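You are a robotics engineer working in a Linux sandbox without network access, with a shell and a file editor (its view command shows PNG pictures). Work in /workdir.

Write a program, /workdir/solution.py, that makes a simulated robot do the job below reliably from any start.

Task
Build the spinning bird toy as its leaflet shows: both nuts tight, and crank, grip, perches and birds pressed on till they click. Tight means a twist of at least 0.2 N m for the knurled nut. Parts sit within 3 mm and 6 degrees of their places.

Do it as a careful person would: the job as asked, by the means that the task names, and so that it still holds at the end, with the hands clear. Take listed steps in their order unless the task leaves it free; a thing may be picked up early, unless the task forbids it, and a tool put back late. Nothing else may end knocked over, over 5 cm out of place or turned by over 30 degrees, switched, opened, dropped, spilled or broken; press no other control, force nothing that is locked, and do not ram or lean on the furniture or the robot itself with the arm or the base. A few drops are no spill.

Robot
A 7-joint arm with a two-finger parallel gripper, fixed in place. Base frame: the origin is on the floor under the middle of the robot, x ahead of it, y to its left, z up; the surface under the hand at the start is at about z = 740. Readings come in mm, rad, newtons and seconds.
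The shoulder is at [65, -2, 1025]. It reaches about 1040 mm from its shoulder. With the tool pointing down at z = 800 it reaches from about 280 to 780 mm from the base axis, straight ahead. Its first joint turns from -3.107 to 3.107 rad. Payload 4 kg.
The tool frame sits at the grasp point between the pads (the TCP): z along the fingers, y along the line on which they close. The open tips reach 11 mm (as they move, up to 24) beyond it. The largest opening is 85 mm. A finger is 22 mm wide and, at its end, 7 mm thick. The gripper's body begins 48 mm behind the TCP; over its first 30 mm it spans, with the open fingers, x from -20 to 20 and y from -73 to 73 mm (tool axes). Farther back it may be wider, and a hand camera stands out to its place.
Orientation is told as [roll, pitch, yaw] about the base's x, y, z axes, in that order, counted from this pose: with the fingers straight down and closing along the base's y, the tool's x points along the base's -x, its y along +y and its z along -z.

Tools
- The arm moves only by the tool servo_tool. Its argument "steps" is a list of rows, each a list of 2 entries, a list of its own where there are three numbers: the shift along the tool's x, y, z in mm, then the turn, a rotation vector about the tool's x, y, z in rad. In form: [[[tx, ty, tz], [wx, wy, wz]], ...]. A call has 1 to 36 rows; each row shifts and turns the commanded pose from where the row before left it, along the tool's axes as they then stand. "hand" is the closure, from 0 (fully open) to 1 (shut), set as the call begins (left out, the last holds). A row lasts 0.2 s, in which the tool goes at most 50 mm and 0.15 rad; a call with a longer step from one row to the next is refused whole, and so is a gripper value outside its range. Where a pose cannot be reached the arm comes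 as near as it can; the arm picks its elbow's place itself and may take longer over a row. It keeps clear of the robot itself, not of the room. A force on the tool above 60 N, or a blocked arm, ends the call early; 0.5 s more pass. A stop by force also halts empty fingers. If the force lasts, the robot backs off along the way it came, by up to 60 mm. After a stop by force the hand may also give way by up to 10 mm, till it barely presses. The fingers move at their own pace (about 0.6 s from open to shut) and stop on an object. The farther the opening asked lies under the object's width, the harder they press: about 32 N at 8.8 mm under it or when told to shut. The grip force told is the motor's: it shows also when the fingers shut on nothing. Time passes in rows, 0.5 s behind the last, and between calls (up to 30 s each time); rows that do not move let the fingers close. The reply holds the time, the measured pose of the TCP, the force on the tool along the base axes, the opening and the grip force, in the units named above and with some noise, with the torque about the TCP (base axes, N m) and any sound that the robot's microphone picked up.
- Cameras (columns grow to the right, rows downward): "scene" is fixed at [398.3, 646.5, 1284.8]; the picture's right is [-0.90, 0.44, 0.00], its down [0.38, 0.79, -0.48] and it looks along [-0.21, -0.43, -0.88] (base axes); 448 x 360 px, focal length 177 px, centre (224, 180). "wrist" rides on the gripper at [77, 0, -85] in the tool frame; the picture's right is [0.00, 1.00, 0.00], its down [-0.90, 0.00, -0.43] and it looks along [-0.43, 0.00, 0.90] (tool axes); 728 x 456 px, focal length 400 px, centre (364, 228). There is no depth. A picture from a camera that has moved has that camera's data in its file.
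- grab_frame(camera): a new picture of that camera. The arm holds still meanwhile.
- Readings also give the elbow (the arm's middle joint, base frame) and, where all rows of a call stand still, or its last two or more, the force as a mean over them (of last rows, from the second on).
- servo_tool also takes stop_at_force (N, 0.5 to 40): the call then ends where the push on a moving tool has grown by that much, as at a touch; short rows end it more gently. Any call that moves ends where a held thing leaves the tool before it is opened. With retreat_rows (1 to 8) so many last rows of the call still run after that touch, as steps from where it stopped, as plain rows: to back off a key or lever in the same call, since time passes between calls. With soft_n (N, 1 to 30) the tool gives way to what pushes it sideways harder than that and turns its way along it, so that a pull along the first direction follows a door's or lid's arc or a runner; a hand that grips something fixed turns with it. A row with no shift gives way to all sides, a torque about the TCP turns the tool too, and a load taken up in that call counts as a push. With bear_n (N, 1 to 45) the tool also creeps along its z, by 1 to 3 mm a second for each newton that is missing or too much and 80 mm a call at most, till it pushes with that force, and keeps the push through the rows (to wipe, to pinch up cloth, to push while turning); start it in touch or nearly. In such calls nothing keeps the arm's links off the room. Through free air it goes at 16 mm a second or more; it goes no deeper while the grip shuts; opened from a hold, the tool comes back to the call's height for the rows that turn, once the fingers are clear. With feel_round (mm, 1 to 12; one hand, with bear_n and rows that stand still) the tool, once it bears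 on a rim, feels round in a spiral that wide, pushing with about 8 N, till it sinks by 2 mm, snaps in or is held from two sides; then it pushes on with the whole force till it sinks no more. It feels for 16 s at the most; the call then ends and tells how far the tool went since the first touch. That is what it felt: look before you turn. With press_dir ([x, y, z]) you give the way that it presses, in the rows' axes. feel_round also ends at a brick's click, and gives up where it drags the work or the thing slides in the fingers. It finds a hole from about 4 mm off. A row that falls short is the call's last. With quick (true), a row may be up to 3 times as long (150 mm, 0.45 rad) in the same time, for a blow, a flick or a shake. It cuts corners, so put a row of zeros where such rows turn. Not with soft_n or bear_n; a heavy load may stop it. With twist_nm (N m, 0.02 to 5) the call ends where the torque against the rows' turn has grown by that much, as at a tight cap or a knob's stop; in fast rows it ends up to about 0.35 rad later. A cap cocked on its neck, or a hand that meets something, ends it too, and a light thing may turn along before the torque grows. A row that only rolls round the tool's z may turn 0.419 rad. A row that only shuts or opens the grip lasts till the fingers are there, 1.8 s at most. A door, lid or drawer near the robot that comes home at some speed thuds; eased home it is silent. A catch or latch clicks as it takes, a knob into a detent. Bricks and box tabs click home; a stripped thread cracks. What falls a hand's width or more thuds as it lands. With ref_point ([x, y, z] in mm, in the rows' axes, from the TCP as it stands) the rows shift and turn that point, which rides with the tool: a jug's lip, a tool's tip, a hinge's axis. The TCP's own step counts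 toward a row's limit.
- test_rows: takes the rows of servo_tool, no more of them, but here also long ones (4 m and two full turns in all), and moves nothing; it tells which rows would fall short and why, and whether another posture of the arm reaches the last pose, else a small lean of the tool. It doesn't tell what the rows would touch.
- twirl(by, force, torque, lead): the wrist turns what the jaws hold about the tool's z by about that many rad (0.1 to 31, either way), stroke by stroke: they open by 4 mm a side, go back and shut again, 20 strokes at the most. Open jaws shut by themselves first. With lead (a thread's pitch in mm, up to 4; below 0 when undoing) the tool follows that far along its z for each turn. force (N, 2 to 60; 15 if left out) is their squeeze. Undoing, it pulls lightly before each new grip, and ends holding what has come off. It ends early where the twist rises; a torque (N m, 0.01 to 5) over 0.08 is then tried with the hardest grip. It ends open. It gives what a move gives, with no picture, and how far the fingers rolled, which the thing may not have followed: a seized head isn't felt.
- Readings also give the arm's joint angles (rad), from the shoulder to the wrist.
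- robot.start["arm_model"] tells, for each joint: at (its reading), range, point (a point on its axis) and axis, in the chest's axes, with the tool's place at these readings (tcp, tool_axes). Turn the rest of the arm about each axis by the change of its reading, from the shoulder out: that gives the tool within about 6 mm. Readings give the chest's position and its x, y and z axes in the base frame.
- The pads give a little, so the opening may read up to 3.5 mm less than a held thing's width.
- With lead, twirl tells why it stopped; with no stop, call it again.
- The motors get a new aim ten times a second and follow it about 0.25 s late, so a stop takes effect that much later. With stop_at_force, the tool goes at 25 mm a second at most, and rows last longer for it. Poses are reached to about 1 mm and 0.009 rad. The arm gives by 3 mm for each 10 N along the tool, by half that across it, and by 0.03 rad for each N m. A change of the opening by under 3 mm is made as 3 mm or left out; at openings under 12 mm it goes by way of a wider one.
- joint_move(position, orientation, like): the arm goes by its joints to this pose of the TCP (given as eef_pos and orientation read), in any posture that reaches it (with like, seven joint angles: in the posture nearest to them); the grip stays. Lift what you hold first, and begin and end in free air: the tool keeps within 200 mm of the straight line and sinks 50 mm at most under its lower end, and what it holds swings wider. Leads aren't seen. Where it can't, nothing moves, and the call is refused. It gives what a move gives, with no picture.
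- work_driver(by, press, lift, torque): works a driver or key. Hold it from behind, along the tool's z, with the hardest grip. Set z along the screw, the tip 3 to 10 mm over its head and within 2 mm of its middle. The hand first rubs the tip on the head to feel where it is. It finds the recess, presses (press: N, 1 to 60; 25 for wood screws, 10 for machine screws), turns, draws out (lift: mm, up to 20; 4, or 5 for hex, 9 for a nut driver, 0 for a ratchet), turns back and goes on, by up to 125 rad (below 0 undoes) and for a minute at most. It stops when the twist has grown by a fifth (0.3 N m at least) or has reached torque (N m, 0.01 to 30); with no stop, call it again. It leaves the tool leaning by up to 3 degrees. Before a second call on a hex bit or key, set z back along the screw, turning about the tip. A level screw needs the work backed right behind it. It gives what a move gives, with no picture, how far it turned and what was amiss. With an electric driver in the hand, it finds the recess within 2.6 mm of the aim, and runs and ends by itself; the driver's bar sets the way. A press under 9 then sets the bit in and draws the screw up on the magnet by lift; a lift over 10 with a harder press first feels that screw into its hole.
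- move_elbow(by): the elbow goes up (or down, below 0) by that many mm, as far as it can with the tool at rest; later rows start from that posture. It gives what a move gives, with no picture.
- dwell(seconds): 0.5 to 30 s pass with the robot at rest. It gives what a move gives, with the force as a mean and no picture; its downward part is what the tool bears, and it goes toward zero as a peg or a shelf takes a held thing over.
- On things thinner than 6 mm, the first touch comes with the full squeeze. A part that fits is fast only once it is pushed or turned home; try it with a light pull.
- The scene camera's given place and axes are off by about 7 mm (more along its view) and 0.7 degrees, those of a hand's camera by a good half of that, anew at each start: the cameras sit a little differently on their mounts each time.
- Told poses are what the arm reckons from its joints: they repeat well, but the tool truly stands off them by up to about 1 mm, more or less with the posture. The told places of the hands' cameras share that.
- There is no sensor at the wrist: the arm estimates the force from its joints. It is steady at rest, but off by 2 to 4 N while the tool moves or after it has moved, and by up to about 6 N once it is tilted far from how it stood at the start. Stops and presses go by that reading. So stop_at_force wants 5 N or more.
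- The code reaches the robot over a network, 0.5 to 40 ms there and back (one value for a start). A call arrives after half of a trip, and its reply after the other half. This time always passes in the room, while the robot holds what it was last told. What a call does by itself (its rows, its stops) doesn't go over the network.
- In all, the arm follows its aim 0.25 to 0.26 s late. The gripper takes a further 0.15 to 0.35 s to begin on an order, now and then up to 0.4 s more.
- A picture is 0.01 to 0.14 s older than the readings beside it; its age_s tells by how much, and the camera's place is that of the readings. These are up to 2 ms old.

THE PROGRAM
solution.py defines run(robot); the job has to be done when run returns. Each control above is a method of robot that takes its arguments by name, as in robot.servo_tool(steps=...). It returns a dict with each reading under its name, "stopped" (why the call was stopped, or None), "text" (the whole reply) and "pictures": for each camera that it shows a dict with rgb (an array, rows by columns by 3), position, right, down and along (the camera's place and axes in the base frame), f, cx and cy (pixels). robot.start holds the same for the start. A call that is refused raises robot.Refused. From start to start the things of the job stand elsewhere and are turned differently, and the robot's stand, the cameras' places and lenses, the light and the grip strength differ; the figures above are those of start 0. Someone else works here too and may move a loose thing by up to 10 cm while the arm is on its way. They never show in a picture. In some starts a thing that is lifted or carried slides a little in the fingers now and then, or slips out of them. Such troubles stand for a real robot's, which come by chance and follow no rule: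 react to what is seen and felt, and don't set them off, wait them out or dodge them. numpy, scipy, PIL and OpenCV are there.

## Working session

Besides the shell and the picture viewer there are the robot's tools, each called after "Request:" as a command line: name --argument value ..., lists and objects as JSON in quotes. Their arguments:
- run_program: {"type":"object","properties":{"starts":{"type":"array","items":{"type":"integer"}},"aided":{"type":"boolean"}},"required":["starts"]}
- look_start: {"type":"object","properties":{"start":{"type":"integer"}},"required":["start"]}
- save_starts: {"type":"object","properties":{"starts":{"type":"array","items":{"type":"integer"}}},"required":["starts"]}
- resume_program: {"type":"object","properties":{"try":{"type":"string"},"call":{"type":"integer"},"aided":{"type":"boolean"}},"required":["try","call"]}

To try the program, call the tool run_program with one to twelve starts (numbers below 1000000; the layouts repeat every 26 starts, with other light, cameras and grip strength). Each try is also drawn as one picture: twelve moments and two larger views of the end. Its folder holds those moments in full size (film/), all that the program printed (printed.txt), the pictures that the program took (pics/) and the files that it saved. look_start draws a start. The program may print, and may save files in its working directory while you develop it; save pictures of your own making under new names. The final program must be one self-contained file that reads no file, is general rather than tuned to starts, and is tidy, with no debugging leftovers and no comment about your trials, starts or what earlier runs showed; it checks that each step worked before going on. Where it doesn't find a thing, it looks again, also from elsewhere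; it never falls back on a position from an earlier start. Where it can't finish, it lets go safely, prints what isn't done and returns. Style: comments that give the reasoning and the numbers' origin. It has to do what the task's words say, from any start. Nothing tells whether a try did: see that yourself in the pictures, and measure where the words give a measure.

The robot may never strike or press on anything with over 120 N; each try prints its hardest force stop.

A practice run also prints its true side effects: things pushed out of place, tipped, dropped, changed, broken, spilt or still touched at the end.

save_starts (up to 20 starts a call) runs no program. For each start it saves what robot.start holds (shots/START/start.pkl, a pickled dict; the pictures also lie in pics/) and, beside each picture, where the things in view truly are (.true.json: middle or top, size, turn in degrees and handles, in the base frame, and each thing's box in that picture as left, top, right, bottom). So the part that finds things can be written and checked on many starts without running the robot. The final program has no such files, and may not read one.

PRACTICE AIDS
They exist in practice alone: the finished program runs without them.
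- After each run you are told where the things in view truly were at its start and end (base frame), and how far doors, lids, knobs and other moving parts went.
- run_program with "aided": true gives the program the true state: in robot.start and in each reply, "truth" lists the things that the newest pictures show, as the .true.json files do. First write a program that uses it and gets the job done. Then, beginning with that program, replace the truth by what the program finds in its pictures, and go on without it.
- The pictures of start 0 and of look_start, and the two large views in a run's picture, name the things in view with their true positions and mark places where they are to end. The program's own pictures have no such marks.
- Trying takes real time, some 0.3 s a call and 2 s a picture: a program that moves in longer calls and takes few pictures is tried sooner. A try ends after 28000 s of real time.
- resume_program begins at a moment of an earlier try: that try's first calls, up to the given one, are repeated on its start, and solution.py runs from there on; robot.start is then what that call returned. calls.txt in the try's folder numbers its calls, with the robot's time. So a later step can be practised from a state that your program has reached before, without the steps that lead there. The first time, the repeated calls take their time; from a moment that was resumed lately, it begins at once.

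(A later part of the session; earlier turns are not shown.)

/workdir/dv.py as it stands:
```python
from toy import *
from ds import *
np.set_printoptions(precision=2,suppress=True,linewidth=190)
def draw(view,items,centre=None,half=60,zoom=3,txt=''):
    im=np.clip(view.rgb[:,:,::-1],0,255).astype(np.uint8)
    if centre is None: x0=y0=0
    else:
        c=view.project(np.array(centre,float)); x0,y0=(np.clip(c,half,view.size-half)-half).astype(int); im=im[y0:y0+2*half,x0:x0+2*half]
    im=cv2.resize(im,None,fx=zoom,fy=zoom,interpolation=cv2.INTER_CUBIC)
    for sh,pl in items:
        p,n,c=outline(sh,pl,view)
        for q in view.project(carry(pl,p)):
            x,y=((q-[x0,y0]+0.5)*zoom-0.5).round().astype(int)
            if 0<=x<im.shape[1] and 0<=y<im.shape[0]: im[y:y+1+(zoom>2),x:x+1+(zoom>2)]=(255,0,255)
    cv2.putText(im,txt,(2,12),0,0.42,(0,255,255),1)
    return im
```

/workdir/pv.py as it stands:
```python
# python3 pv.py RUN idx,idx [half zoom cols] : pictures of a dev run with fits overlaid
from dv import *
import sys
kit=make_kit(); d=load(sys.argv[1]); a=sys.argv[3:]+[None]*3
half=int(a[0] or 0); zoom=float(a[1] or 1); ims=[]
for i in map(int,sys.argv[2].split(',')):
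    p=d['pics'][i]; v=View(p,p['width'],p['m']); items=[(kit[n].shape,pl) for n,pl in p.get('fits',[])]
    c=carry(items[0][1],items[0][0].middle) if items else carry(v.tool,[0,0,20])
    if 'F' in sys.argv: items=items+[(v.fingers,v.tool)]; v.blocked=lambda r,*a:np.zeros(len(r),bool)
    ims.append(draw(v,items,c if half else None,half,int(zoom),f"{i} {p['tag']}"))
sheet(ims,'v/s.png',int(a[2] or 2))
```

```bash
cd /workdir; sed -n '/CHECKPOINT crank/,$p' runs/015_start104/log.txt | cut -c1-200
```

```text
CHECKPOINT crank 185.7
191 measure crank q0.79 at [506.02   9.59 758.1 ] d [-0.65  0.7   0.1 ] [-2.92  0.38 -0.63] tilt 90.6 pics [57, 58]
191 plan crank 26 [(2.5, 62, [-0.5, -0.08, -0.86])]
211 pregrasp crank q0.64 at [506.44   9.96 758.32] d [ 0.42  0.38 -0.94] [-0.53  0.41 -0.03] tilt 90.4 pics [59]
215 closed crank 44.0 [0.14 0.  ] [-1.8  1.1  2.3]
215 hold crank q0.64 at [505.99   9.65 757.9 ] d [-0.21 -0.08  0.47] [-0.21  1.34  0.23] tilt 89.1 pics [60]
216 hold crank q0.62 at [505.66   9.84 779.98] d [-0.26  0.05  0.21] [-0.16  0.12  0.07] tilt 88.9 pics [61]
222 hold crank q0.49 at [573.52 377.23 814.31] d [-0.08 -0.01  0.23] [-0.17  0.06 -0.04] tilt 0.2 pics [62]
222 parent green gear q0.76 at [573.78 377.11 770.78] d [0.18 0.01 0.  ] [-0.    0.    0.11] tilt 0.1 pics [62]
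222 above pos [-0.05  0.   11.55] F [ 1.1 -2.  -0.3] T [-0.13  0.59 -0.07] w 44.0  []
   lean [ 0.75  0.4  -0.52] miss [-0.03  0.04 -0.45  3.52 -0.09 -1.25]
224 down pos [0.65 0.5  0.85] F [ 0.  -1.7  4.3] T [-0.3   0.4  -0.06] w 44.0  []
225 press10 pos [1.05 0.7  0.65] F [-1.  -2.5  7.3] T [-0.34  0.46 -0.09] w 44.0  []
226 press20 pos [2.65 1.4  0.05] F [-0.8 -3.   9.2] T [-0.29  0.36 -0.03] w 44.0  []
227 press30 pos [3.45 2.   0.15] F [-0.3 -3.3 10.3] T [-0.29  0.26 -0.05] w 44.0  []
228 press40 pos [ 4.75  2.5  -0.55] F [-0.1 -3.  12.4] T [-0.34  0.23 -0.05] w 44.0  []
229 press50 pos [ 5.25  2.9  -0.65] F [-1.3 -3.5 14. ] T [-0.34  0.14 -0.08] w 44.0  []
230 press60 pos [ 5.35  3.   -1.65] F [-3.9 -4.5 17.2] T [-0.35  0.1  -0.11] w 44.0  ['heard: snap']
230 eased pos [ 5.35  3.3  -1.05] F [ 0.  -2.3  3. ] T [-0.31  0.41 -0.08] w 44.0  []
240 inspect crank q0.60 at [573.35 377.18 797.86] d [-0.41  0.1   0.08] [0.1  0.01 1.56] tilt 0.3 pics [65, 66]
   REL [-0.41  0.1   0.08] [-0.03 -0.09  1.56]
CHECKPOINT grip 241.0
248 measure grip q0.68 at [620.89  71.74 757.05] d [ 0.43  0.43 -0.95] [ 8.19 -0.22  0.45] tilt 92.0 pics [67, 68]
248 plan grip 11 []
264 pregrasp grip q0.69 at [620.61  72.11 757.88] d [-0.27  0.36 -0.09] [-0.01 -0.05  0.06] tilt 89.9 pics [69]
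267 closed grip 24.0 [0.65 0.  ] [-2.8  2.3  0.7]
267 hold grip q0.67 at [621.56  72.19 757.64] d [0.55 0.56 0.61] [ 0.09  0.47 -0.03] tilt 89.9 pics [70]
268 hold grip q0.77 at [622.13  72.8  779.62] d [0.08 0.04 0.23] [-0.09  0.27  0.04] tilt 89.8 pics [71]
272 hold grip q0.79 at [425.02 351.73 777.02] d [-0.08 -0.02  0.08] [-0.03  0.19 -0.05] tilt 89.9 pics [72]
281 measure grip q0.70 at [425.01 352.01 755.36] d [-0.57 -0.78 -2.94] [-7.26 -7.    0.11] tilt 82.7 pics [73, 74]
281 plan grip 11 [(1.7, 34, [0.01, 0.71, -0.71])]
291 pregrasp grip q0.67 at [425.27 352.26 758.01] d [0.27 0.15 0.05] [-0.03 -0.    0.11] tilt 90.0 pics [75]
294 closed grip 15.6 [0.63 0.  ] [-3.7  0.9  1.7]
294 hold grip q0.39 at [425.81 352.81 758.04] d [0.35 0.01 0.35] [ 0.02 -0.19 -0.02] tilt 89.7 pics [76]
295 hold grip q0.44 at [425.41 352.77 780.22] d [0.02 0.03 0.19] [ 0.   -0.01 -0.02] tilt 89.7 pics [77]
300 hold grip q0.43 at [559.66 401.33 835.69] d [ 0.16 -0.12  0.16] [-0.01  0.17  0.04] tilt 0.4 pics [78]
300 parent crank q0.54 at [573.26 377.32 797.81] d [-0.09  0.14 -0.06] [-0.03 -0.02  0.28] tilt 0.3 pics [78]
301 above pos [ 0.29  0.57 11.91] F [ 2.6 -1.3 -1.1] T [-0.25  0.41 -0.18] w 15.6  []
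   lean [ 0.67 -0.21 -0.71] miss [ 0.3   0.61 -0.09  2.96  2.13 -4.94]
302 down pos [-0.31  1.37 10.01] F [ 1.3 -0.7 -0.9] T [-0.22  0.16 -0.24] w 15.6 stopped in row 5: the force on the tool changed by as much a []
304 press10 pos [0.89 1.57 9.81] F [0.5 0.7 2.4] T [-0.29  0.12 -0.26] w 15.6  []
304 press20 pos [0.99 1.87 9.61] F [0.1 1.7 4.7] T [-0.31  0.12 -0.27] w 15.6  []
305 press30 pos [1.59 2.77 9.31] F [-0.1  1.9  6.5] T [-0.32  0.09 -0.13] w 15.6  []
306 press40 pos [2.79 2.97 9.11] F [0.2 2.8 9.5] T [-0.35  0.14 -0.13] w 15.6  []
307 press50 pos [4.09 3.67 8.31] F [ 0.8  2.9 11.5] T [-0.36  0.08 -0.1 ] w 15.6  []
308 press60 pos [4.99 3.57 8.21] F [ 0.8  3.2 14.1] T [-0.39  0.06 -0.09] w 15.6  []
309 eased pos [4.99 2.97 9.31] F [1.7 0.2 1.9] T [-0.46  0.3  -0.3 ] w 15.6  []
317 inspect grip q0.05 at [559.63 401.76 816.31] d [ 0.06  0.09 -2.59] [ 0.    0.01 -3.22] tilt 0.2 pics [81, 82]
   REL [0. 0. 0.] [0. 0. 0.]
CHECKPOINT blue perch 317.9
323 measure blue perch q0.83 at [717.87  24.35 756.88] d [ 35.99 -17.1   -0.12] [-45.18 -97.84 142.91] tilt 89.2 pics [83, 84]
323 plan blue perch 13 []
343 pregrasp blue perch q0.79 at [717.8   23.92 757.12] d [-0.07 -0.43 -0.37] [-0.09 -0.19  0.24] tilt 90.2 pics [85]
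346 closed blue perch 40.0 [0.34 0.  ] [-1.5  1.6 -0.6]
346 hold blue perch q0.88 at [717.36  23.43 757.12] d [ 0.31 -0.07 -0.11] [ 0.01 -0.16  0.13] tilt 90.0 pics [86]
348 hold blue perch q0.94 at [717.85  23.59 779.28] d [-0.13  0.    0.05] [-0.05  0.11  0.09] tilt 89.9 pics [87]
353 hold blue perch q0.92 at [424.45 360.16 776.73] d [-0.16 -0.01  0.18] [ 0.05 -0.51 -0.08] tilt 89.9 pics [88]
361 measure blue perch q0.89 at [423.45 360.5  756.52] d [-1.07 -0.3  -1.31] [ 0.99 -0.68  0.22] tilt 91.0 pics [89, 90]
361 plan blue perch 13 [(1.3, 33, [-0.0, 0.71, -0.71])]
374 pregrasp blue perch q0.02 at [423.42 360.56 757.51] d [-0.03  0.05  0.01] [-0.    0.   -0.02] tilt 90.0 pics [91]
TROUBLE the blue perch is no longer where it was
CHECKPOINT yellow perch 375.3
381 measure yellow perch q0.80 at [711.34  75.41 748.8 ] d [ 0.34  0.41 -0.7 ] [-0.02  0.06  3.65] tilt 0.1 pics [92, 93]
381 plan yellow perch 13 [(0.1, 33, [0.0, 0.0, -1.0])]
387 pregrasp yellow perch q0.90 at [711.72  75.19 749.81] d [ 0.35 -0.23 -0.19] [-0.13  0.4   0.01] tilt 0.4 pics [94]
390 closed yellow perch 14.8 [0.19 0.  ] [-1.   1.4  1.3]
390 hold yellow perch q0.84 at [711.48  75.53 749.74] d [-0.31 -0.35  0.18] [ 0.3  -0.46  0.  ] tilt 1.0 pics [95]
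391 hold yellow perch q0.88 at [711.31  75.19 771.39] d [-0.08 -0.02  0.03] [ 0.03 -0.09 -0.  ] tilt 1.1 pics [96]
394 hold yellow perch q0.76 at [595.5  274.49 814.75] d [ 0.14 -0.07 -0.01] [ 0.05  0.09 -0.  ] tilt 0.4 pics [97]
394 parent yellow gear q0.33 at [596.15 274.11 771.53] d [-0.13 -0.11  0.01] [ 0.   -0.   -0.09] tilt 0.2 pics [97]
395 above pos [ 0.11 -0.08 12.19] F [-1.4  2.6  2.3] T [-0.51 -0.07  0.05] w 14.8  []
   lean [ 0.01  0.   -1.  ] miss [ 0.12 -0.04  0.19  3.53  2.57 -1.12]
396 down pos [0.51 0.22 1.19] F [-3.   2.6  7.1] T [-0.61 -0.32  0.05] w 14.8  []
398 press10 pos [0.81 0.52 0.99] F [-3.3  2.6 11. ] T [-0.57 -0.18  0.13] w 14.8  []
398 press20 pos [1.01 0.82 0.19] F [-3.6  2.2 14.2] T [-0.51 -0.08  0.17] w 14.8  ['heard: snap']
399 press30 pos [ 1.81  1.32 -0.11] F [-3.3  1.6 17.5] T [-0.52 -0.09  0.16] w 14.8  []
400 press40 pos [ 2.21  2.02 -0.01] F [-2.7  1.5 21.7] T [-0.46 -0.13  0.09] w 14.8  []
401 press50 pos [ 2.71  2.22 -0.21] F [-2.7  1.6 23.7] T [-0.45 -0.19  0.09] w 14.8  []
402 press60 pos [ 2.71  2.02 -2.81] F [-2.8  1.5 25.3] T [-0.44 -0.21  0.08] w 14.8  []
403 eased pos [ 3.01  2.22 -2.61] F [-0.7  2.1  3.3] T [-0.41 -0.24  0.09] w 14.8  []
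411 inspect yellow perch q0.65 at [596.02 274.09 797.82] d [-0.12  0.05 -0.71] [ 0.03 -0.13  4.36] tilt 0.3 pics [100, 101]
   REL [-0.12  0.05 -0.71] [0.02 0.12 4.36]
CHECKPOINT red perch 411.9
418 measure red perch q0.92 at [764.05 128.53 748.63] d [ 0.05  0.53 -1.37] [0.11 0.1  1.74] tilt 0.1 pics [102, 103]
418 plan red perch 13 [(0.7, 33, [0.25, 0.07, -0.97])]
423 pregrasp red perch q0.75 at [764.32 128.4  749.96] d [ 0.17 -0.03 -0.04] [-0.04  0.22  0.  ] tilt 0.2 pics [104]
426 closed red perch 14.8 [0.78 0.  ] [-1.2  0.4  2.2]
426 hold red perch q0.79 at [764.5  128.37 749.59] d [ 0.74 -0.4   0.68] [ 0.2  -0.05  0.05] tilt 0.3 pics [105]
428 hold red perch q0.80 at [764.61 128.56 771.84] d [0.17 0.   0.07] [-0.01  0.07  0.  ] tilt 0.2 pics [106]
431 hold red perch q0.49 at [591.6  322.48 815.17] d [ 6.04 -0.27  1.65] [0.13 3.47 0.03] tilt 3.8 pics [107]
431 parent red gear q0.65 at [585.46 321.33 771.21] d [ 0.04  0.02 -0.  ] [-0.    0.    0.04] tilt 0.2 pics [107]
432 above pos [-0.22  0.86 11.95] F [-1.5 -0.1  0.1] T [-0.03 -0.03 -0.07] w 14.8  []
   lean [ 0.2   0.04 -0.98] miss [-0.2   0.9  -0.05 -0.16 -3.29  2.78]
433 down pos [ 0.28  0.66 10.65] F [-1.2  0.3  0.4] T [-0.08  0.14 -0.02] w 14.8 stopped in row 4: the force on the tool changed by as much a []
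434 press10 pos [ 0.48  0.36 10.55] F [-1.4  0.   4.5] T [-0.05  0.19  0.  ] w 14.8  []
435 press20 pos [ 0.38  0.86 10.55] F [-1.5 -0.7  8.4] T [-0.07  0.17  0.02] w 14.8  []
436 press30 pos [ 1.28  1.16 10.55] F [-2.  -0.4 13. ] T [-0.14  0.17 -0.02] w 14.8  []
437 press40 pos [ 2.18  1.86 10.55] F [-1.6 -0.7 16.3] T [-0.11  0.16  0.01] w 14.8  []
438 press50 pos [ 2.68  2.06 10.25] F [-1.1 -0.7 20.2] T [-0.13  0.02  0.01] w 14.8  []
438 press60 pos [3.78 2.56 8.85] F [-0.5 -0.1 21.7] T [-0.29  0.02 -0.08] w 14.8  []
439 eased pos [3.38 2.26 9.15] F [-0.5  1.1  3. ] T [-0.36 -0.11  0.08] w 14.8  []
448 inspect red perch q0.05 at [585.18 321.24 792.2 ] d [-0.24 -0.   -6.01] [ 0.02 -0.15 -1.59] tilt 0.3 pics [110, 111]
   REL [0. 0. 0.] [0. 0. 0.]
CHECKPOINT yellow bird 448.7
456 measure yellow bird q0.77 at [753.35 219.26 756.98] d [ 2.96 -0.38 -2.02] [-3.23  0.73 -0.1 ] tilt 86.7 pics [112, 113]
456 plan yellow bird 16 [(1.0, 64, [0.09, 0.45, -0.89])]
462 pregrasp yellow bird q0.78 at [753.67 219.31 758.44] d [ 0.31  0.04 -0.07] [ 0.19  0.04 -0.03] tilt 87.3 pics [114]
465 closed yellow bird 46.1 [0.46 0.  ] [-2.3  0.2  0.7]
465 hold yellow bird q0.79 at [753.69 219.34 757.62] d [-0.26 -0.22  0.89] [ 0.15 -0.84  0.07] tilt 86.4 pics [115]
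466 hold yellow bird q0.82 at [753.97 219.15 779.29] d [-0.29 -0.01  0.45] [ 0.06 -0.35  0.01] tilt 86.1 pics [116]
473 hold yellow bird q0.67 at [595.91 273.72 879.33] d [-0.27 -0.02  0.38] [-0.1  -0.24 -0.03] tilt 0.5 pics [117]
473 parent yellow perch q0.70 at [596.3  274.21 797.85] d [0.28 0.12 0.03] [-0.02  0.05  0.  ] tilt 0.2 pics [117]
474 above pos [-0.12 -0.04 12.04] F [-5.8  2.3  1.5] T [-0.39 -0.45 -0.52] w 46.1  []
   lean [-0.18  0.83 -0.52] miss [-0.1   0.    0.04  3.76 -3.72 -5.21]
476 down pos [-0.12  0.66  2.44] F [-5.3  2.7  4. ] T [-0.4  -0.3  -0.74] w 46.1 stopped in row 5: the force on the tool changed by as much a []
477 press10 pos [-0.12  0.66  2.34] F [-5.5  2.6  6.2] T [-0.34 -0.26 -0.73] w 46.1  []
478 press20 pos [-0.02  1.16  2.14] F [-5.8  2.3  9.6] T [-0.36 -0.22 -0.72] w 46.1  []
479 press30 pos [-0.42  2.46  2.14] F [-5.1  1.7 12. ] T [-0.31 -0.16 -0.56] w 46.1  []
480 press40 pos [-0.02  2.66  2.04] F [-5.3  1.7 13.7] T [-0.33 -0.14 -0.58] w 46.1  []
481 press50 pos [-0.22  4.26  1.44] F [-4.6  1.3 16. ] T [-0.25 -0.14 -0.58] w 46.1  []
482 press60 pos [0.68 4.86 0.54] F [-3.8  1.7 16.6] T [-0.17 -0.14 -0.54] w 46.1  []
482 eased pos [0.78 4.56 1.34] F [-5.   2.1  5.3] T [-0.31 -0.33 -0.65] w 46.1  []
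491 inspect yellow bird q0.61 at [596.16 273.35 864.17] d [ 0.01 -0.62  1.32] [ 0.07  0.06 -0.88] tilt 0.3 pics [120, 121]
   REL [ 0.01 -0.62  1.32] [-0.08 -0.05 -0.88]
CHECKPOINT red bird 491.8
499 measure red bird q0.73 at [884.91  67.47 757.01] d [ 3.51 -1.17 -1.99] [-2.87  1.67 -0.23] tilt 86.9 pics [122, 123]
499 plan red bird 16 []
504 pregrasp red bird q0.76 at [884.91  68.25 758.26] d [-0.01  0.78 -0.25] [-0.02  0.06  0.17] tilt 87.1 pics [124]
508 closed red bird 24.8 [1.74 0.  ] [2.6 0.3 2.4]
508 hold red bird q0.37 at [886.01  68.1  760.3 ] d [1.31 0.09 0.84] [ 0.53  2.06 -0.77] tilt 87.0 pics [125]
509 hold red bird q0.42 at [886.26  67.64 780.97] d [0.07 0.39 0.1 ] [ 0.87  0.45 -0.9 ] tilt 87.0 pics [126]
513 hold red bird q0.52 at [489.28  99.22 778.16] d [-0.23  0.31 -0.16] [ 0.89 -0.44 -0.88] tilt 87.0 pics [127]
530 measure red bird q0.73 at [488.96 100.61 757.1 ] d [ 0.01  1.3  -3.78] [0.02 1.72 1.49] tilt 86.3 pics [128, 129]
530 plan red bird 16 [(0.9, 64, [0.22, 0.4, -0.89])]
536 pregrasp red bird q0.81 at [489.78 100.44 758.48] d [ 0.79 -0.17 -0.03] [0.13 0.02 0.11] tilt 87.2 pics [130]
540 closed red bird 46.1 [0.29 0.  ] [0.1 2.5 1.8]
540 hold red bird q0.84 at [489.71 100.69 757.62] d [-0.03  0.13  1.02] [-0.1  -0.9   0.59] tilt 86.4 pics [131]
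541 hold red bird q0.84 at [490.27 100.82 779.69] d [-0.04  0.05  0.13] [0.05 0.13 0.23] tilt 86.5 pics [132]
546 hold red bird q0.76 at [584.95 321.34 915.18] d [ 0.19 -0.   -0.28] [0.14 0.58 0.07] tilt 0.8 pics [133]
546 parent red perch q0.00 at [585.42 321.23 798.21] d [-0. -0. -0.] [ 0. -0.  0.] tilt 0.2 pics [133]
547 above pos [ 0.35 -0.49 12.17] F [ 3.9 -1.4  0.9] T [-0.26  0.66 -0.6 ] w 46.1  []
   lean [ 0.58 -0.64 -0.5 ] miss [ 0.37 -0.45  0.17  0.69 -0.46  2.33]
549 down pos [ 0.45 -0.39 -1.83] F [ 3.4 -2.   1.7] T [-0.03  0.81 -0.58] w 46.1  []
550 press10 pos [ 0.25 -0.19 -3.43] F [ 3.4 -1.9  1.3] T [-0.01  0.81 -0.54] w 46.1  []
552 press20 pos [ 1.25 -1.19 -5.73] F [ 3.1 -1.8  0.8] T [-0.15  0.68 -0.63] w 46.1  []
553 press30 pos [ 1.45 -1.19 -7.13] F [ 3.8 -1.7  0.9] T [-0.21  0.77 -0.71] w 46.1  []
554 press40 pos [ 2.45 -2.09 -9.03] F [ 3.8 -2.7  1.1] T [-0.07  0.69 -0.59] w 46.1  []
555 press50 pos [  2.65  -2.79 -10.63] F [ 3.9 -2.1  1.8] T [-0.03  0.69 -0.68] w 46.1  []
556 press60 pos [  2.95  -3.89 -12.43] F [ 3.1 -1.7  1.5] T [-0.15  0.56 -0.64] w 46.1  []
557 eased pos [  4.15  -5.09 -12.53] F [ 2.1 -1.6  0.7] T [-0.18  0.34 -0.55] w 46.1  []
565 inspect red bird q0.07 at [585.56 320.73 901.83] d [ 0.27 -0.18  3.62] [0.02 0.04 1.46] tilt 0.2 pics [136, 137]
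   REL [0. 0. 0.] [0. 0. 0.]
```

View /workdir/runs/015_start104/film.png

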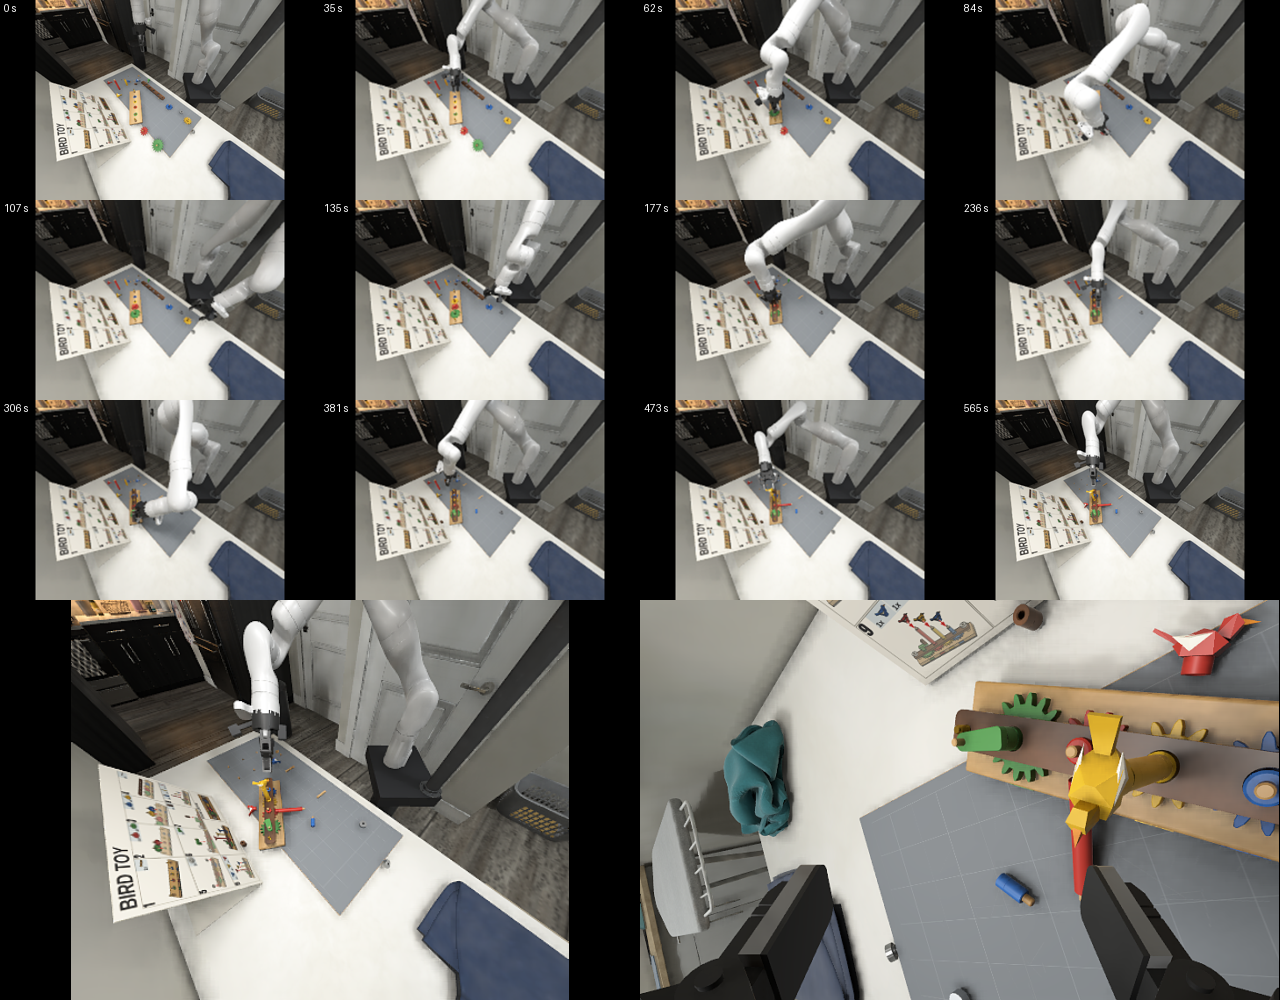

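```bash
cd /workdir
for s in 128 118 116; do echo == $s; sed -n '/CHECKPOINT crank/,$p' runs/015_start$s/log.txt | grep -v "closed\|press[1345]0.*\[\]$\|eased\|REL\|File\|~~\|b.fetch" | cut -c1-170 | sed 's/stopped in row.*/STOP/'; done
```

```text
== 128
CHECKPOINT crank 203.9
209 measure crank q0.80 at [ 417.24 -211.33  758.63] d [0.28 0.01 0.63] [-2.03  0.46  0.28] tilt 90.5 pics [57, 58]
209 plan crank 26 [(2.9, 62, [-0.5, -0.06, -0.86])]
236 pregrasp crank q0.75 at [ 417.34 -211.14  759.25] d [ 0.1   0.18 -0.02] [-0.04  0.09  0.08] tilt 90.1 pics [59]
239 hold crank q0.73 at [ 417.87 -211.26  758.72] d [-0.6  -0.05  0.69] [-0.11 -4.18  0.35] tilt 85.9 pics [60]
241 hold crank q0.74 at [ 417.59 -211.59  780.12] d [-0.12 -0.03  0.27] [ 0.03 -0.72  0.24] tilt 85.1 pics [61]
251 hold crank q0.57 at [ 563.16 -188.64  815.8 ] d [-0.4   0.31  0.58] [ 0.11 -2.   -0.29] tilt 1.7 pics [62]
251 parent green gear q0.77 at [ 562.87 -187.94  771.88] d [-0.09 -0.01 -0.03] [0.02 0.   0.17] tilt 0.2 pics [62]
252 above pos [-0.02  0.15 12.66] F [-0.5 -0.6 -0.9] T [-0.1  -0.04  0.3 ] w 44.0  []
   lean [ 0.24 -0.76 -0.6 ] miss [0.02 0.17 0.66 2.92 0.09 0.64]
254 down pos [ 0.18 -0.75  2.36] F [-1.4 -1.3  2.5] T [-0.11 -0.16  0.35] w 44.0 STOP
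256 press20 pos [ 0.58 -0.75  0.56] F [-2.   0.3  6. ] T [-0.43 -0.08  0.27] w 44.0  ['heard: snap']
260 press60 pos [ 1.08 -0.65 -1.14] F [-5.7  5.5 21.1] T [-0.42  0.06  0.22] w 44.0  []
269 inspect crank q0.57 at [ 562.89 -188.05  798.61] d [ 0.08 -0.01 -0.28] [ 0.01 -0.05 -0.6 ] tilt 0.2 pics [65, 66]
CHECKPOINT grip 269.5
275 measure grip q0.60 at [ 678.45 -374.95  748.59] d [-1.15  0.41  0.59] [16.34  5.03 -0.23] tilt 93.1 pics [67, 68]
275 plan grip 11 [(1.6, 34, [0.63, 0.32, -0.71])]
285 pregrasp grip q0.57 at [ 678.38 -374.98  747.81] d [-0.09 -0.03 -0.09] [ 0.03 -0.06 -0.02] tilt 90.1 pics [69]
288 hold grip q0.58 at [ 678.93 -374.37  747.57] d [ 0.03 -0.08  0.03] [ 0.01 -0.13  0.02] tilt 90.0 pics [70]
290 hold grip q0.58 at [ 678.46 -375.41  769.84] d [-0.06  0.02 -0.03] [ 0.   -0.32 -0.01] tilt 89.7 pics [71]
294 hold grip q0.69 at [ 589.84 -180.06  836.6 ] d [-0.06 -0.01 -0.  ] [ 0.01 -0.16 -0.01] tilt 0.3 pics [72]
294 parent crank q0.71 at [ 562.84 -187.88  798.56] d [-0.05  0.17 -0.05] [-0.01  0.02  0.3 ] tilt 0.2 pics [72]
295 above pos [ 0.33 -0.18 11.92] F [-1.   0.1 -0.6] T [0.01 0.11 0.26] w 15.7  []
   lean [-0.32 -0.62 -0.72] miss [ 0.37 -0.16 -0.08 -5.6  -2.13 -1.88]
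297 down pos [ 1.23 -0.18 10.52] F [-0.9  1.   0.5] T [-0.06  0.08  0.22] w 15.7 STOP
298 press20 pos [ 1.93 -0.78 10.32] F [-1.2  0.8  7.7] T [ 0.   -0.14  0.39] w 15.7  []
302 press60 pos [ 2.13 -1.68  9.72] F [-1.1  3.9 21.2] T [-0.08 -0.05  0.33] w 15.7  []
311 inspect grip q0.12 at [ 590.29 -179.75  824.73] d [ 0.77 -0.08  5.07] [ 0.02  0.09 -2.02] tilt 0.1 pics [75, 76]
CHECKPOINT blue perch 311.9
318 measure blue perch q0.83 at [ 512.45 -474.18  756.91] d [-26.14 -29.72  -0.09] [ 28.26 -27.48 166.06] tilt 89.8 pics [77, 78]
318 plan blue perch 13 [(2.1, 33, [-0.38, -0.33, -0.87])]
332 pregrasp blue perch q0.83 at [ 512.18 -474.35  757.53] d [-0.27 -0.18  0.03] [ 0.04 -0.04  0.05] tilt 89.9 pics [79]
335 hold blue perch q0.74 at [ 512.07 -474.75  757.1 ] d [ 0.07 -0.02  0.3 ] [-0.02 -0.37  0.06] tilt 89.7 pics [80]
336 hold blue perch q0.82 at [ 511.68 -475.2   778.71] d [-0.15  0.15  0.36] [-0.02 -0.79 -0.02] tilt 88.8 pics [81]
344 hold blue perch q0.56 at [596.48 -37.47 816.07] d [-0.25  0.01 -0.07] [-0.06 -0.07  0.12] tilt 0.4 pics [82]
344 parent blue gear q0.68 at [596.65 -37.52 771.75] d [ 0.07 -0.2   0.05] [0.01 0.01 0.16] tilt 0.1 pics [82]
345 above pos [-0.07 -0.73 12.69] F [-1.3 -1.4  0.9] T [ 0.12 -0.22  0.27] w 14.3  []
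   lean [ 0.04 -0.85 -0.52] miss [-0.03 -0.71  0.69 -0.74 -4.   -1.44]
346 down pos [ 0.13 -0.63  7.79] F [-0.7 -0.6 -2.1] T [-0.27 -0.07  0.17] w 14.3 STOP
348 press20 pos [ 0.13 -1.53  4.39] F [-3.2  1.7 -0.8] T [-0.28 -0.23  0.6 ] w 14.3  []
352 press60 pos [-0.07 -2.33  1.39] F [-2.3  2.5  5.8] T [-0.08 -0.05  0.38] w 14.3  []
361 inspect blue perch q0.57 at [596.38 -36.97 799.95] d [-0.23  0.58  1.2 ] [-0.18 -0.06 16.06] tilt 0.2 pics [85, 86]
CHECKPOINT yellow perch 361.8
366 measure yellow perch q0.82 at [ 508.72 -284.41  749.41] d [-0.28  0.59 -0.09] [-0.11 -0.06  4.65] tilt 0.1 pics [87, 88]
366 plan yellow perch 13 [(0.3, 33, [-0.0, 0.0, -1.0])]
373 pregrasp yellow perch q0.87 at [ 508.62 -284.39  749.95] d [-0.05 -0.05 -0.05] [0.1  0.13 0.01] tilt 0.2 pics [89]
376 hold yellow perch q0.86 at [ 508.37 -284.62  750.19] d [-0.53  0.07  0.11] [ 0.01 -0.66 -0.02] tilt 0.7 pics [90]
377 hold yellow perch q0.89 at [ 508.65 -284.67  771.53] d [-0.02 -0.06  0.03] [ 0.06 -0.06  0.  ] tilt 0.7 pics [91]
380 hold yellow perch q0.74 at [585.9  -84.52 816.06] d [ 0.25  0.03 -0.03] [-0.02  0.22  0.02] tilt 0.5 pics [92]
380 parent yellow gear q0.48 at [585.86 -84.69 771.97] d [-0.07  0.11  0.  ] [-0.   -0.    0.15] tilt 0.1 pics [92]
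381 above pos [ 0.11 -0.12 12.93] F [0.1 1.3 0.8] T [-0.16 -0.05  0.21] w 14.8  []
   lean [ 0.01 -0.   -1.  ] miss [ 0.14 -0.1   0.93  1.52 -5.19  2.84]
382 down pos [-0.09 -0.32  1.33] F [ 0.   1.3 -0.4] T [-0.19 -0.08  0.16] w 14.8 STOP
384 press20 pos [ 1.51 -0.32  1.13] F [-1.6  0.9 10.2] T [-0.08  0.05  0.16] w 14.8  []
387 press50 pos [ 2.71 -0.72 -0.37] F [-2.3  0.8 19.4] T [-0.1  -0.04  0.17] w 14.3  ['heard: snap']
388 press60 pos [ 3.81 -0.82 -1.77] F [-2.9 -0.2 25.7] T [-0.07 -0.15  0.19] w 14.3  []
396 inspect yellow perch q0.69 at [585.68 -84.73 798.81] d [-0.13  0.01 -0.15] [-0.09  0.03  1.49] tilt 0.1 pics [95, 96]
CHECKPOINT red perch 397.1
402 measure red perch q0.94 at [ 583.72 -283.61  749.61] d [-0.28  0.39 -0.39] [0.06 0.01 3.48] tilt 0.1 pics [97, 98]
402 plan red perch 13 [(0.2, 33, [0.0, -0.0, -1.0])]
407 pregrasp red perch q0.18 at [ 583.72 -283.53  750.03] d [-0.01  0.14  0.03] [ 0.06 -0.05  0.  ] tilt 0.1 pics [99]
TROUBLE the red perch is no longer where it was
CHECKPOINT blue bird 407.8
413 measure blue bird q0.78 at [420.54 -87.84 757.84] d [ 1.01  3.33 -1.16] [-1.14 -2.28 -0.4 ] tilt 87.5 pics [100, 101]
413 plan blue bird 16 []
426 pregrasp blue bird q0.76 at [420.62 -87.48 757.95] d [ 0.08  0.36 -0.56] [0.05 0.36 0.19] tilt 87.5 pics [102]
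428 hold blue bird q0.68 at [420.95 -87.74 758.53] d [-0.53  0.28 -0.43] [ 0.23  0.48 -0.12] tilt 87.5 pics [103]
430 hold blue bird q0.64 at [420.48 -87.7  779.88] d [-0.14 -0.    0.07] [ 0.06  0.12 -0.08] tilt 87.6 pics [104]
433 hold blue bird q0.64 at [535.15 178.68 778.62] d [-0.19  0.08  0.17] [-0.14 -0.54 -0.11] tilt 87.3 pics [105]
442 measure blue bird q0.75 at [535.23 178.55 757.8 ] d [ 0.28 -0.16 -0.63] [0.16 0.36 0.01] tilt 86.9 pics [106, 107]
442 plan blue bird 16 [(0.8, 64, [0.23, 0.4, -0.89])]
451 pregrasp blue bird q0.78 at [535.32 178.91 758.48] d [ 0.09  0.36 -0.03] [ 0.13 -0.04 -0.17] tilt 87.3 pics [108]
455 hold blue bird q0.79 at [535.34 178.96 758.14] d [-0.42  0.22  0.45] [-0.2  -0.86  0.29] tilt 86.5 pics [109]
456 hold blue bird q0.80 at [535.1  178.54 780.49] d [-0.08  0.03  0.13] [-0.04 -0.01  0.08] tilt 86.5 pics [110]
461 hold blue bird q0.77 at [596.65 -36.55 846.79] d [-0.03  0.13 -0.06] [0.01 0.34 0.23] tilt 0.9 pics [111]
461 parent blue perch q0.75 at [596.16 -37.02 799.96] d [-0.23 -0.05  0.01] [ 0.    0.01 -0.01] tilt 0.2 pics [111]
462 above pos [ 0.46  0.27 11.52] F [-2.6 -0.5 -1.9] T [-0.26 -0.13  0.6 ] w 45.9  []
   lean [ 0.03 -0.86 -0.51] miss [ 0.5   0.29 -0.48  5.03  1.96 -0.92]
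463 down pos [0.46 0.37 1.22] F [-4.8 -0.1  4.2] T [-0.23 -0.27  0.83] w 45.9  []
465 press20 pos [ 0.86 -0.93  1.22] F [-3.   1.2 10. ] T [-0.26 -0.1   0.54] w 45.9  []
468 press50 pos [ 0.36 -4.63 -1.78] F [-5.3 -1.7 15.7] T [-0.16  0.05  0.42] w 45.9  ['heard: snap']
469 press60 pos [-0.24 -6.43 -3.48] F [-6.  -1.6 16.8] T [-0.26  0.09  0.4 ] w 45.9  []
478 inspect blue bird q0.61 at [596.59 -36.73 830.31] d [0.54 0.27 0.35] [-0.03  0.11 -2.15] tilt 0.1 pics [114, 115]
CHECKPOINT yellow bird 479.1
484 measure yellow bird q0.82 at [ 462.5  -445.3   757.69] d [ 1.14  4.3  -1.31] [-0.44 -2.92 -0.13] tilt 87.0 pics [116, 117]
484 plan yellow bird 16 []
495 pregrasp yellow bird q0.78 at [ 462.48 -445.2   758.45] d [-0.02  0.1  -0.07] [ 0.04  0.1  -0.01] tilt 87.2 pics [118]
498 hold yellow bird q0.84 at [ 462.7  -445.53  758.53] d [0.13 0.01 0.03] [ 0.3   0.73 -0.19] tilt 88.3 pics [119]
500 hold yellow bird q0.85 at [ 462.52 -445.64  780.55] d [-0.11  0.04  0.18] [ 0.22 -0.01  0.08] tilt 88.3 pics [120]
505 hold yellow bird q0.79 at [ 527.91 -406.94  779.05] d [-0.19 -0.12  0.45] [-0.27 -0.54 -0.18] tilt 86.5 pics [121]
513 measure yellow bird q0.76 at [ 527.99 -406.87  758.35] d [ 0.14 -0.52 -0.2 ] [ 0.04 -0.46 -0.61] tilt 87.4 pics [122, 123]
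513 plan yellow bird 16 [(0.7, 64, [0.47, -0.48, -0.74])]
519 pregrasp yellow bird q0.79 at [ 527.9  -406.85  758.46] d [-0.08  0.02 -0.05] [-0.14 -0.1   0.25] tilt 87.3 pics [124]
522 hold yellow bird q0.65 at [ 528.38 -407.09  758.73] d [0.47 0.37 0.05] [-0.23  0.8   0.57] tilt 88.1 pics [125]
524 hold yellow bird q0.67 at [ 528.1  -407.79  781.2 ] d [ 0.23  0.03 -0.15] [0.15 0.99 0.22] tilt 89.1 pics [126]
529 hold yellow bird q0.79 at [585.6  -85.2  880.59] d [-0.8   0.21  0.37] [-0.28 -2.32  0.24] tilt 2.2 pics [127]
529 parent yellow perch q0.80 at [585.7  -84.65 798.8 ] d [ 0.02  0.08 -0.01] [-0.01  0.    0.01] tilt 0.1 pics [127]
530 above pos [-0.11  0.51 11.99] F [-2.1  2.1 -1.1] T [-0.37 -0.09  0.38] w 45.9  []
   lean [-0.16 -0.68 -0.72] miss [-0.08  0.53 -0.01 -0.15  5.27 -0.39]
532 down pos [ 0.49 -0.19  1.59] F [0.2 0.4 1. ] T [-0.17  0.04  0.11] w 45.9 STOP
534 press20 pos [ 0.49 -0.59  1.19] F [-0.2 -1.2  8.4] T [0.13 0.02 0.15] w 45.9  []
537 press50 pos [-0.61 -3.99 -1.01] F [-2.8  1.3 15.2] T [-0.3   0.18  0.3 ] w 45.6  ['heard: snap']
538 press60 pos [-0.61 -4.99 -2.41] F [-3.7  2.6 19.1] T [-0.44  0.12  0.48] w 45.6  []
546 inspect yellow bird q0.61 at [586.02 -84.64 864.09] d [0.47 0.02 0.29] [-0.04  0.09  0.69] tilt 0.1 pics [130, 131]
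== 118
CHECKPOINT crank 195.8
200 measure crank q0.80 at [495.81  76.06 757.94] d [-3.2  -0.41  6.94] [ 18.73 -26.89   0.05] tilt 122.8 pics [57, 58]
200 plan crank 26 []
222 pregrasp crank q0.67 at [496.02  75.94 758.68] d [ 0.21 -0.12 -0.15] [ 0.13 -0.16  0.14] tilt 123.0 pics [59]
226 hold crank q0.76 at [495.34  75.59 759.42] d [-0.33 -0.05 -0.17] [0.27 2.04 0.35] tilt 124.9 pics [60]
227 hold crank q0.79 at [496.29  75.32 781.22] d [-0.19  0.08 -0.01] [0.31 0.71 0.3 ] tilt 125.7 pics [61]
229 hold crank q0.77 at [536.74 123.67 779.63] d [-0.01  0.09 -0.11] [-0.    0.45  0.25] tilt 90.4 pics [62]
238 measure crank q0.88 at [535.57 123.52 759.01] d [-0.09 -0.1  -0.51] [-0.02  1.24  0.89] tilt 89.3 pics [63, 64]
238 plan crank 26 [(1.2, 62, [0.44, 0.55, -0.71])]
259 pregrasp crank q0.89 at [535.07 123.41 759.14] d [-0.49 -0.11 -0.13] [-0.02 -0.01  0.04] tilt 90.0 pics [65]
262 hold crank q0.79 at [534.6  124.16 758.51] d [ 0.25 -0.23  0.54] [ 0.15 -0.46 -0.26] tilt 89.4 pics [66]
263 hold crank q0.78 at [535.21 123.83 781.27] d [ 0.25 -0.05  0.02] [ 0.08  1.49 -0.28] tilt 90.9 pics [67]
269 hold crank q0.72 at [533.29 346.99 817.25] d [-0.59 -0.03  0.17] [ 0.12 -1.87 -0.2 ] tilt 2.1 pics [68]
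269 parent green gear q0.48 at [533.39 347.32 772.67] d [0.07 0.13 0.02] [-0.01  0.01 -0.06] tilt 0.2 pics [68]
270 above pos [ 0.3  -0.04 12.34] F [ 0.8 -1.2 -1.3] T [0.21 0.01 0.04] w 44.0  []
   lean [-0.45  0.54 -0.72] miss [ 0.29  0.    0.34  3.79 -2.79 -1.34]
271 down pos [0.3  0.56 0.74] F [-1.  -2.   2.8] T [ 0.26 -0.11 -0.22] w 44.0  []
273 press20 pos [0.2  0.96 0.54] F [-2.  -3.8 11.3] T [ 0.32 -0.14 -0.2 ] w 44.0  []
275 press40 pos [-0.3   0.76 -0.56] F [-1.4 -6.4 16.1] T [ 0.38  0.03 -0.19] w 44.0  ['heard: snap']
277 press60 pos [-0.8   1.36 -0.96] F [-3.1 -9.6 22.1] T [ 0.47  0.13 -0.2 ] w 44.0  []
285 inspect crank q0.61 at [533.24 347.31 798.8 ] d [-0.22  0.09 -0.86] [-0.1   0.08 -0.5 ] tilt 0.2 pics [71, 72]
CHECKPOINT grip 286.1
294 measure grip q0.80 at [528.01 222.57 757.53] d [-1.17  0.65 -0.47] [ 1.1   0.87 -0.08] tilt 90.7 pics [73, 74]
294 plan grip 11 [(5.6, 34, [-0.49, -0.09, -0.87])]
305 pregrasp grip q0.81 at [528.47 222.34 757.95] d [ 0.46 -0.23 -0.05] [-0.02  0.11 -0.05] tilt 90.1 pics [75]
308 hold grip q0.26 at [528.41 222.28 757.61] d [-0.94 -0.2  -0.22] [ 0.01 -2.15  0.09] tilt 88.3 pics [76]
TROUBLE the grip is not in the fingers as it should be
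Traceback (most recent call last):
<run_path>.Trouble: the grip is not in the fingers as it should be
== 116
CHECKPOINT crank 197.7
203 measure crank q0.85 at [ 294.97 -210.04  759.03] d [-0.33 -0.65  1.03] [-2.25  1.47  0.41] tilt 90.7 pics [57, 58]
203 plan crank 26 [(2.6, 62, [-0.49, 0.11, -0.86])]
226 pregrasp crank q0.73 at [ 295.02 -209.89  758.88] d [ 0.06  0.15 -0.39] [-0.24  0.18  0.04] tilt 90.1 pics [59]
230 hold crank q0.60 at [ 295.43 -210.29  758.52] d [ 0.14 -0.08  0.71] [-0.04  1.16 -0.12] tilt 88.9 pics [60]
231 hold crank q0.57 at [ 294.83 -209.8   780.08] d [-0.29 -0.05  0.2 ] [-0.3   0.03  0.3 ] tilt 88.9 pics [61]
236 hold crank q0.47 at [ 513.18 -274.04  816.3 ] d [-0.45  0.06 -0.03] [-0.36 -1.01  0.21] tilt 2.3 pics [62]
236 parent green gear q0.70 at [ 512.52 -273.16  772.05] d [0.04 0.29 0.  ] [-0.01  0.   -0.38] tilt 1.3 pics [62]
237 above pos [ 0.18  0.13 12.08] F [-0.5  0.5  0.6] T [ 0.03 -0.02 -0.07] w 44.1  []
   lean [ 0.83  0.18 -0.52] miss [-0.07  0.07  0.08  2.62 -0.36  3.4 ]
238 down pos [ 0.48 -0.27  6.78] F [-1.8 -0.1 -0.2] T [ 0.09 -0.2  -0.03] w 44.1 STOP
240 press20 pos [1.38 0.23 3.68] F [-2.9  0.5  0.9] T [-0.03 -0.06 -0.04] w 44.1  []
244 press60 pos [1.98 0.63 0.18] F [-10.1  -0.4  10.6] T [ 0.05 -0.13  0.09] w 44.1  []
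252 inspect crank q0.56 at [ 513.   -273.45  799.63] d [-0.12 -0.33  0.59] [0.17 0.02 1.22] tilt 1.2 pics [65, 66]
CHECKPOINT grip 253.2
258 measure grip q0.75 at [ 296.94 -292.26  749.22] d [ 0.44 -0.13  1.22] [  8.07 -27.37   2.02] tilt 93.1 pics [67, 68]
258 plan grip 11 []
270 pregrasp grip q0.69 at [ 296.87 -292.11  747.94] d [-0.07  0.16 -0.05] [ 0.01  0.   -0.06] tilt 90.0 pics [69]
274 hold grip q0.34 at [ 294.88 -295.03  749.19] d [1.09 0.13 0.88] [-0.   -0.15  0.11] tilt 90.2 pics [70]
TROUBLE the grip is not in the fingers as it should be
Traceback (most recent call last):
<run_path>.Trouble: the grip is not in the fingers as it should be
```

```bash
cd /workdir && python3 pv.py 015_start104 67,68,73,74,75,76,78,79 60 3 4 && cp v/s.png v/a.png && python3 pv.py 015_start128 67,68,69,70,72,73,74,75 60 3 4 && python3 -c "
import cv2,numpy as np
cv2.imwrite('v/s.png',np.vstack([cv2.imread('v/a.png'),cv2.imread('v/s.png')]))"
```

```text
(no output)
```

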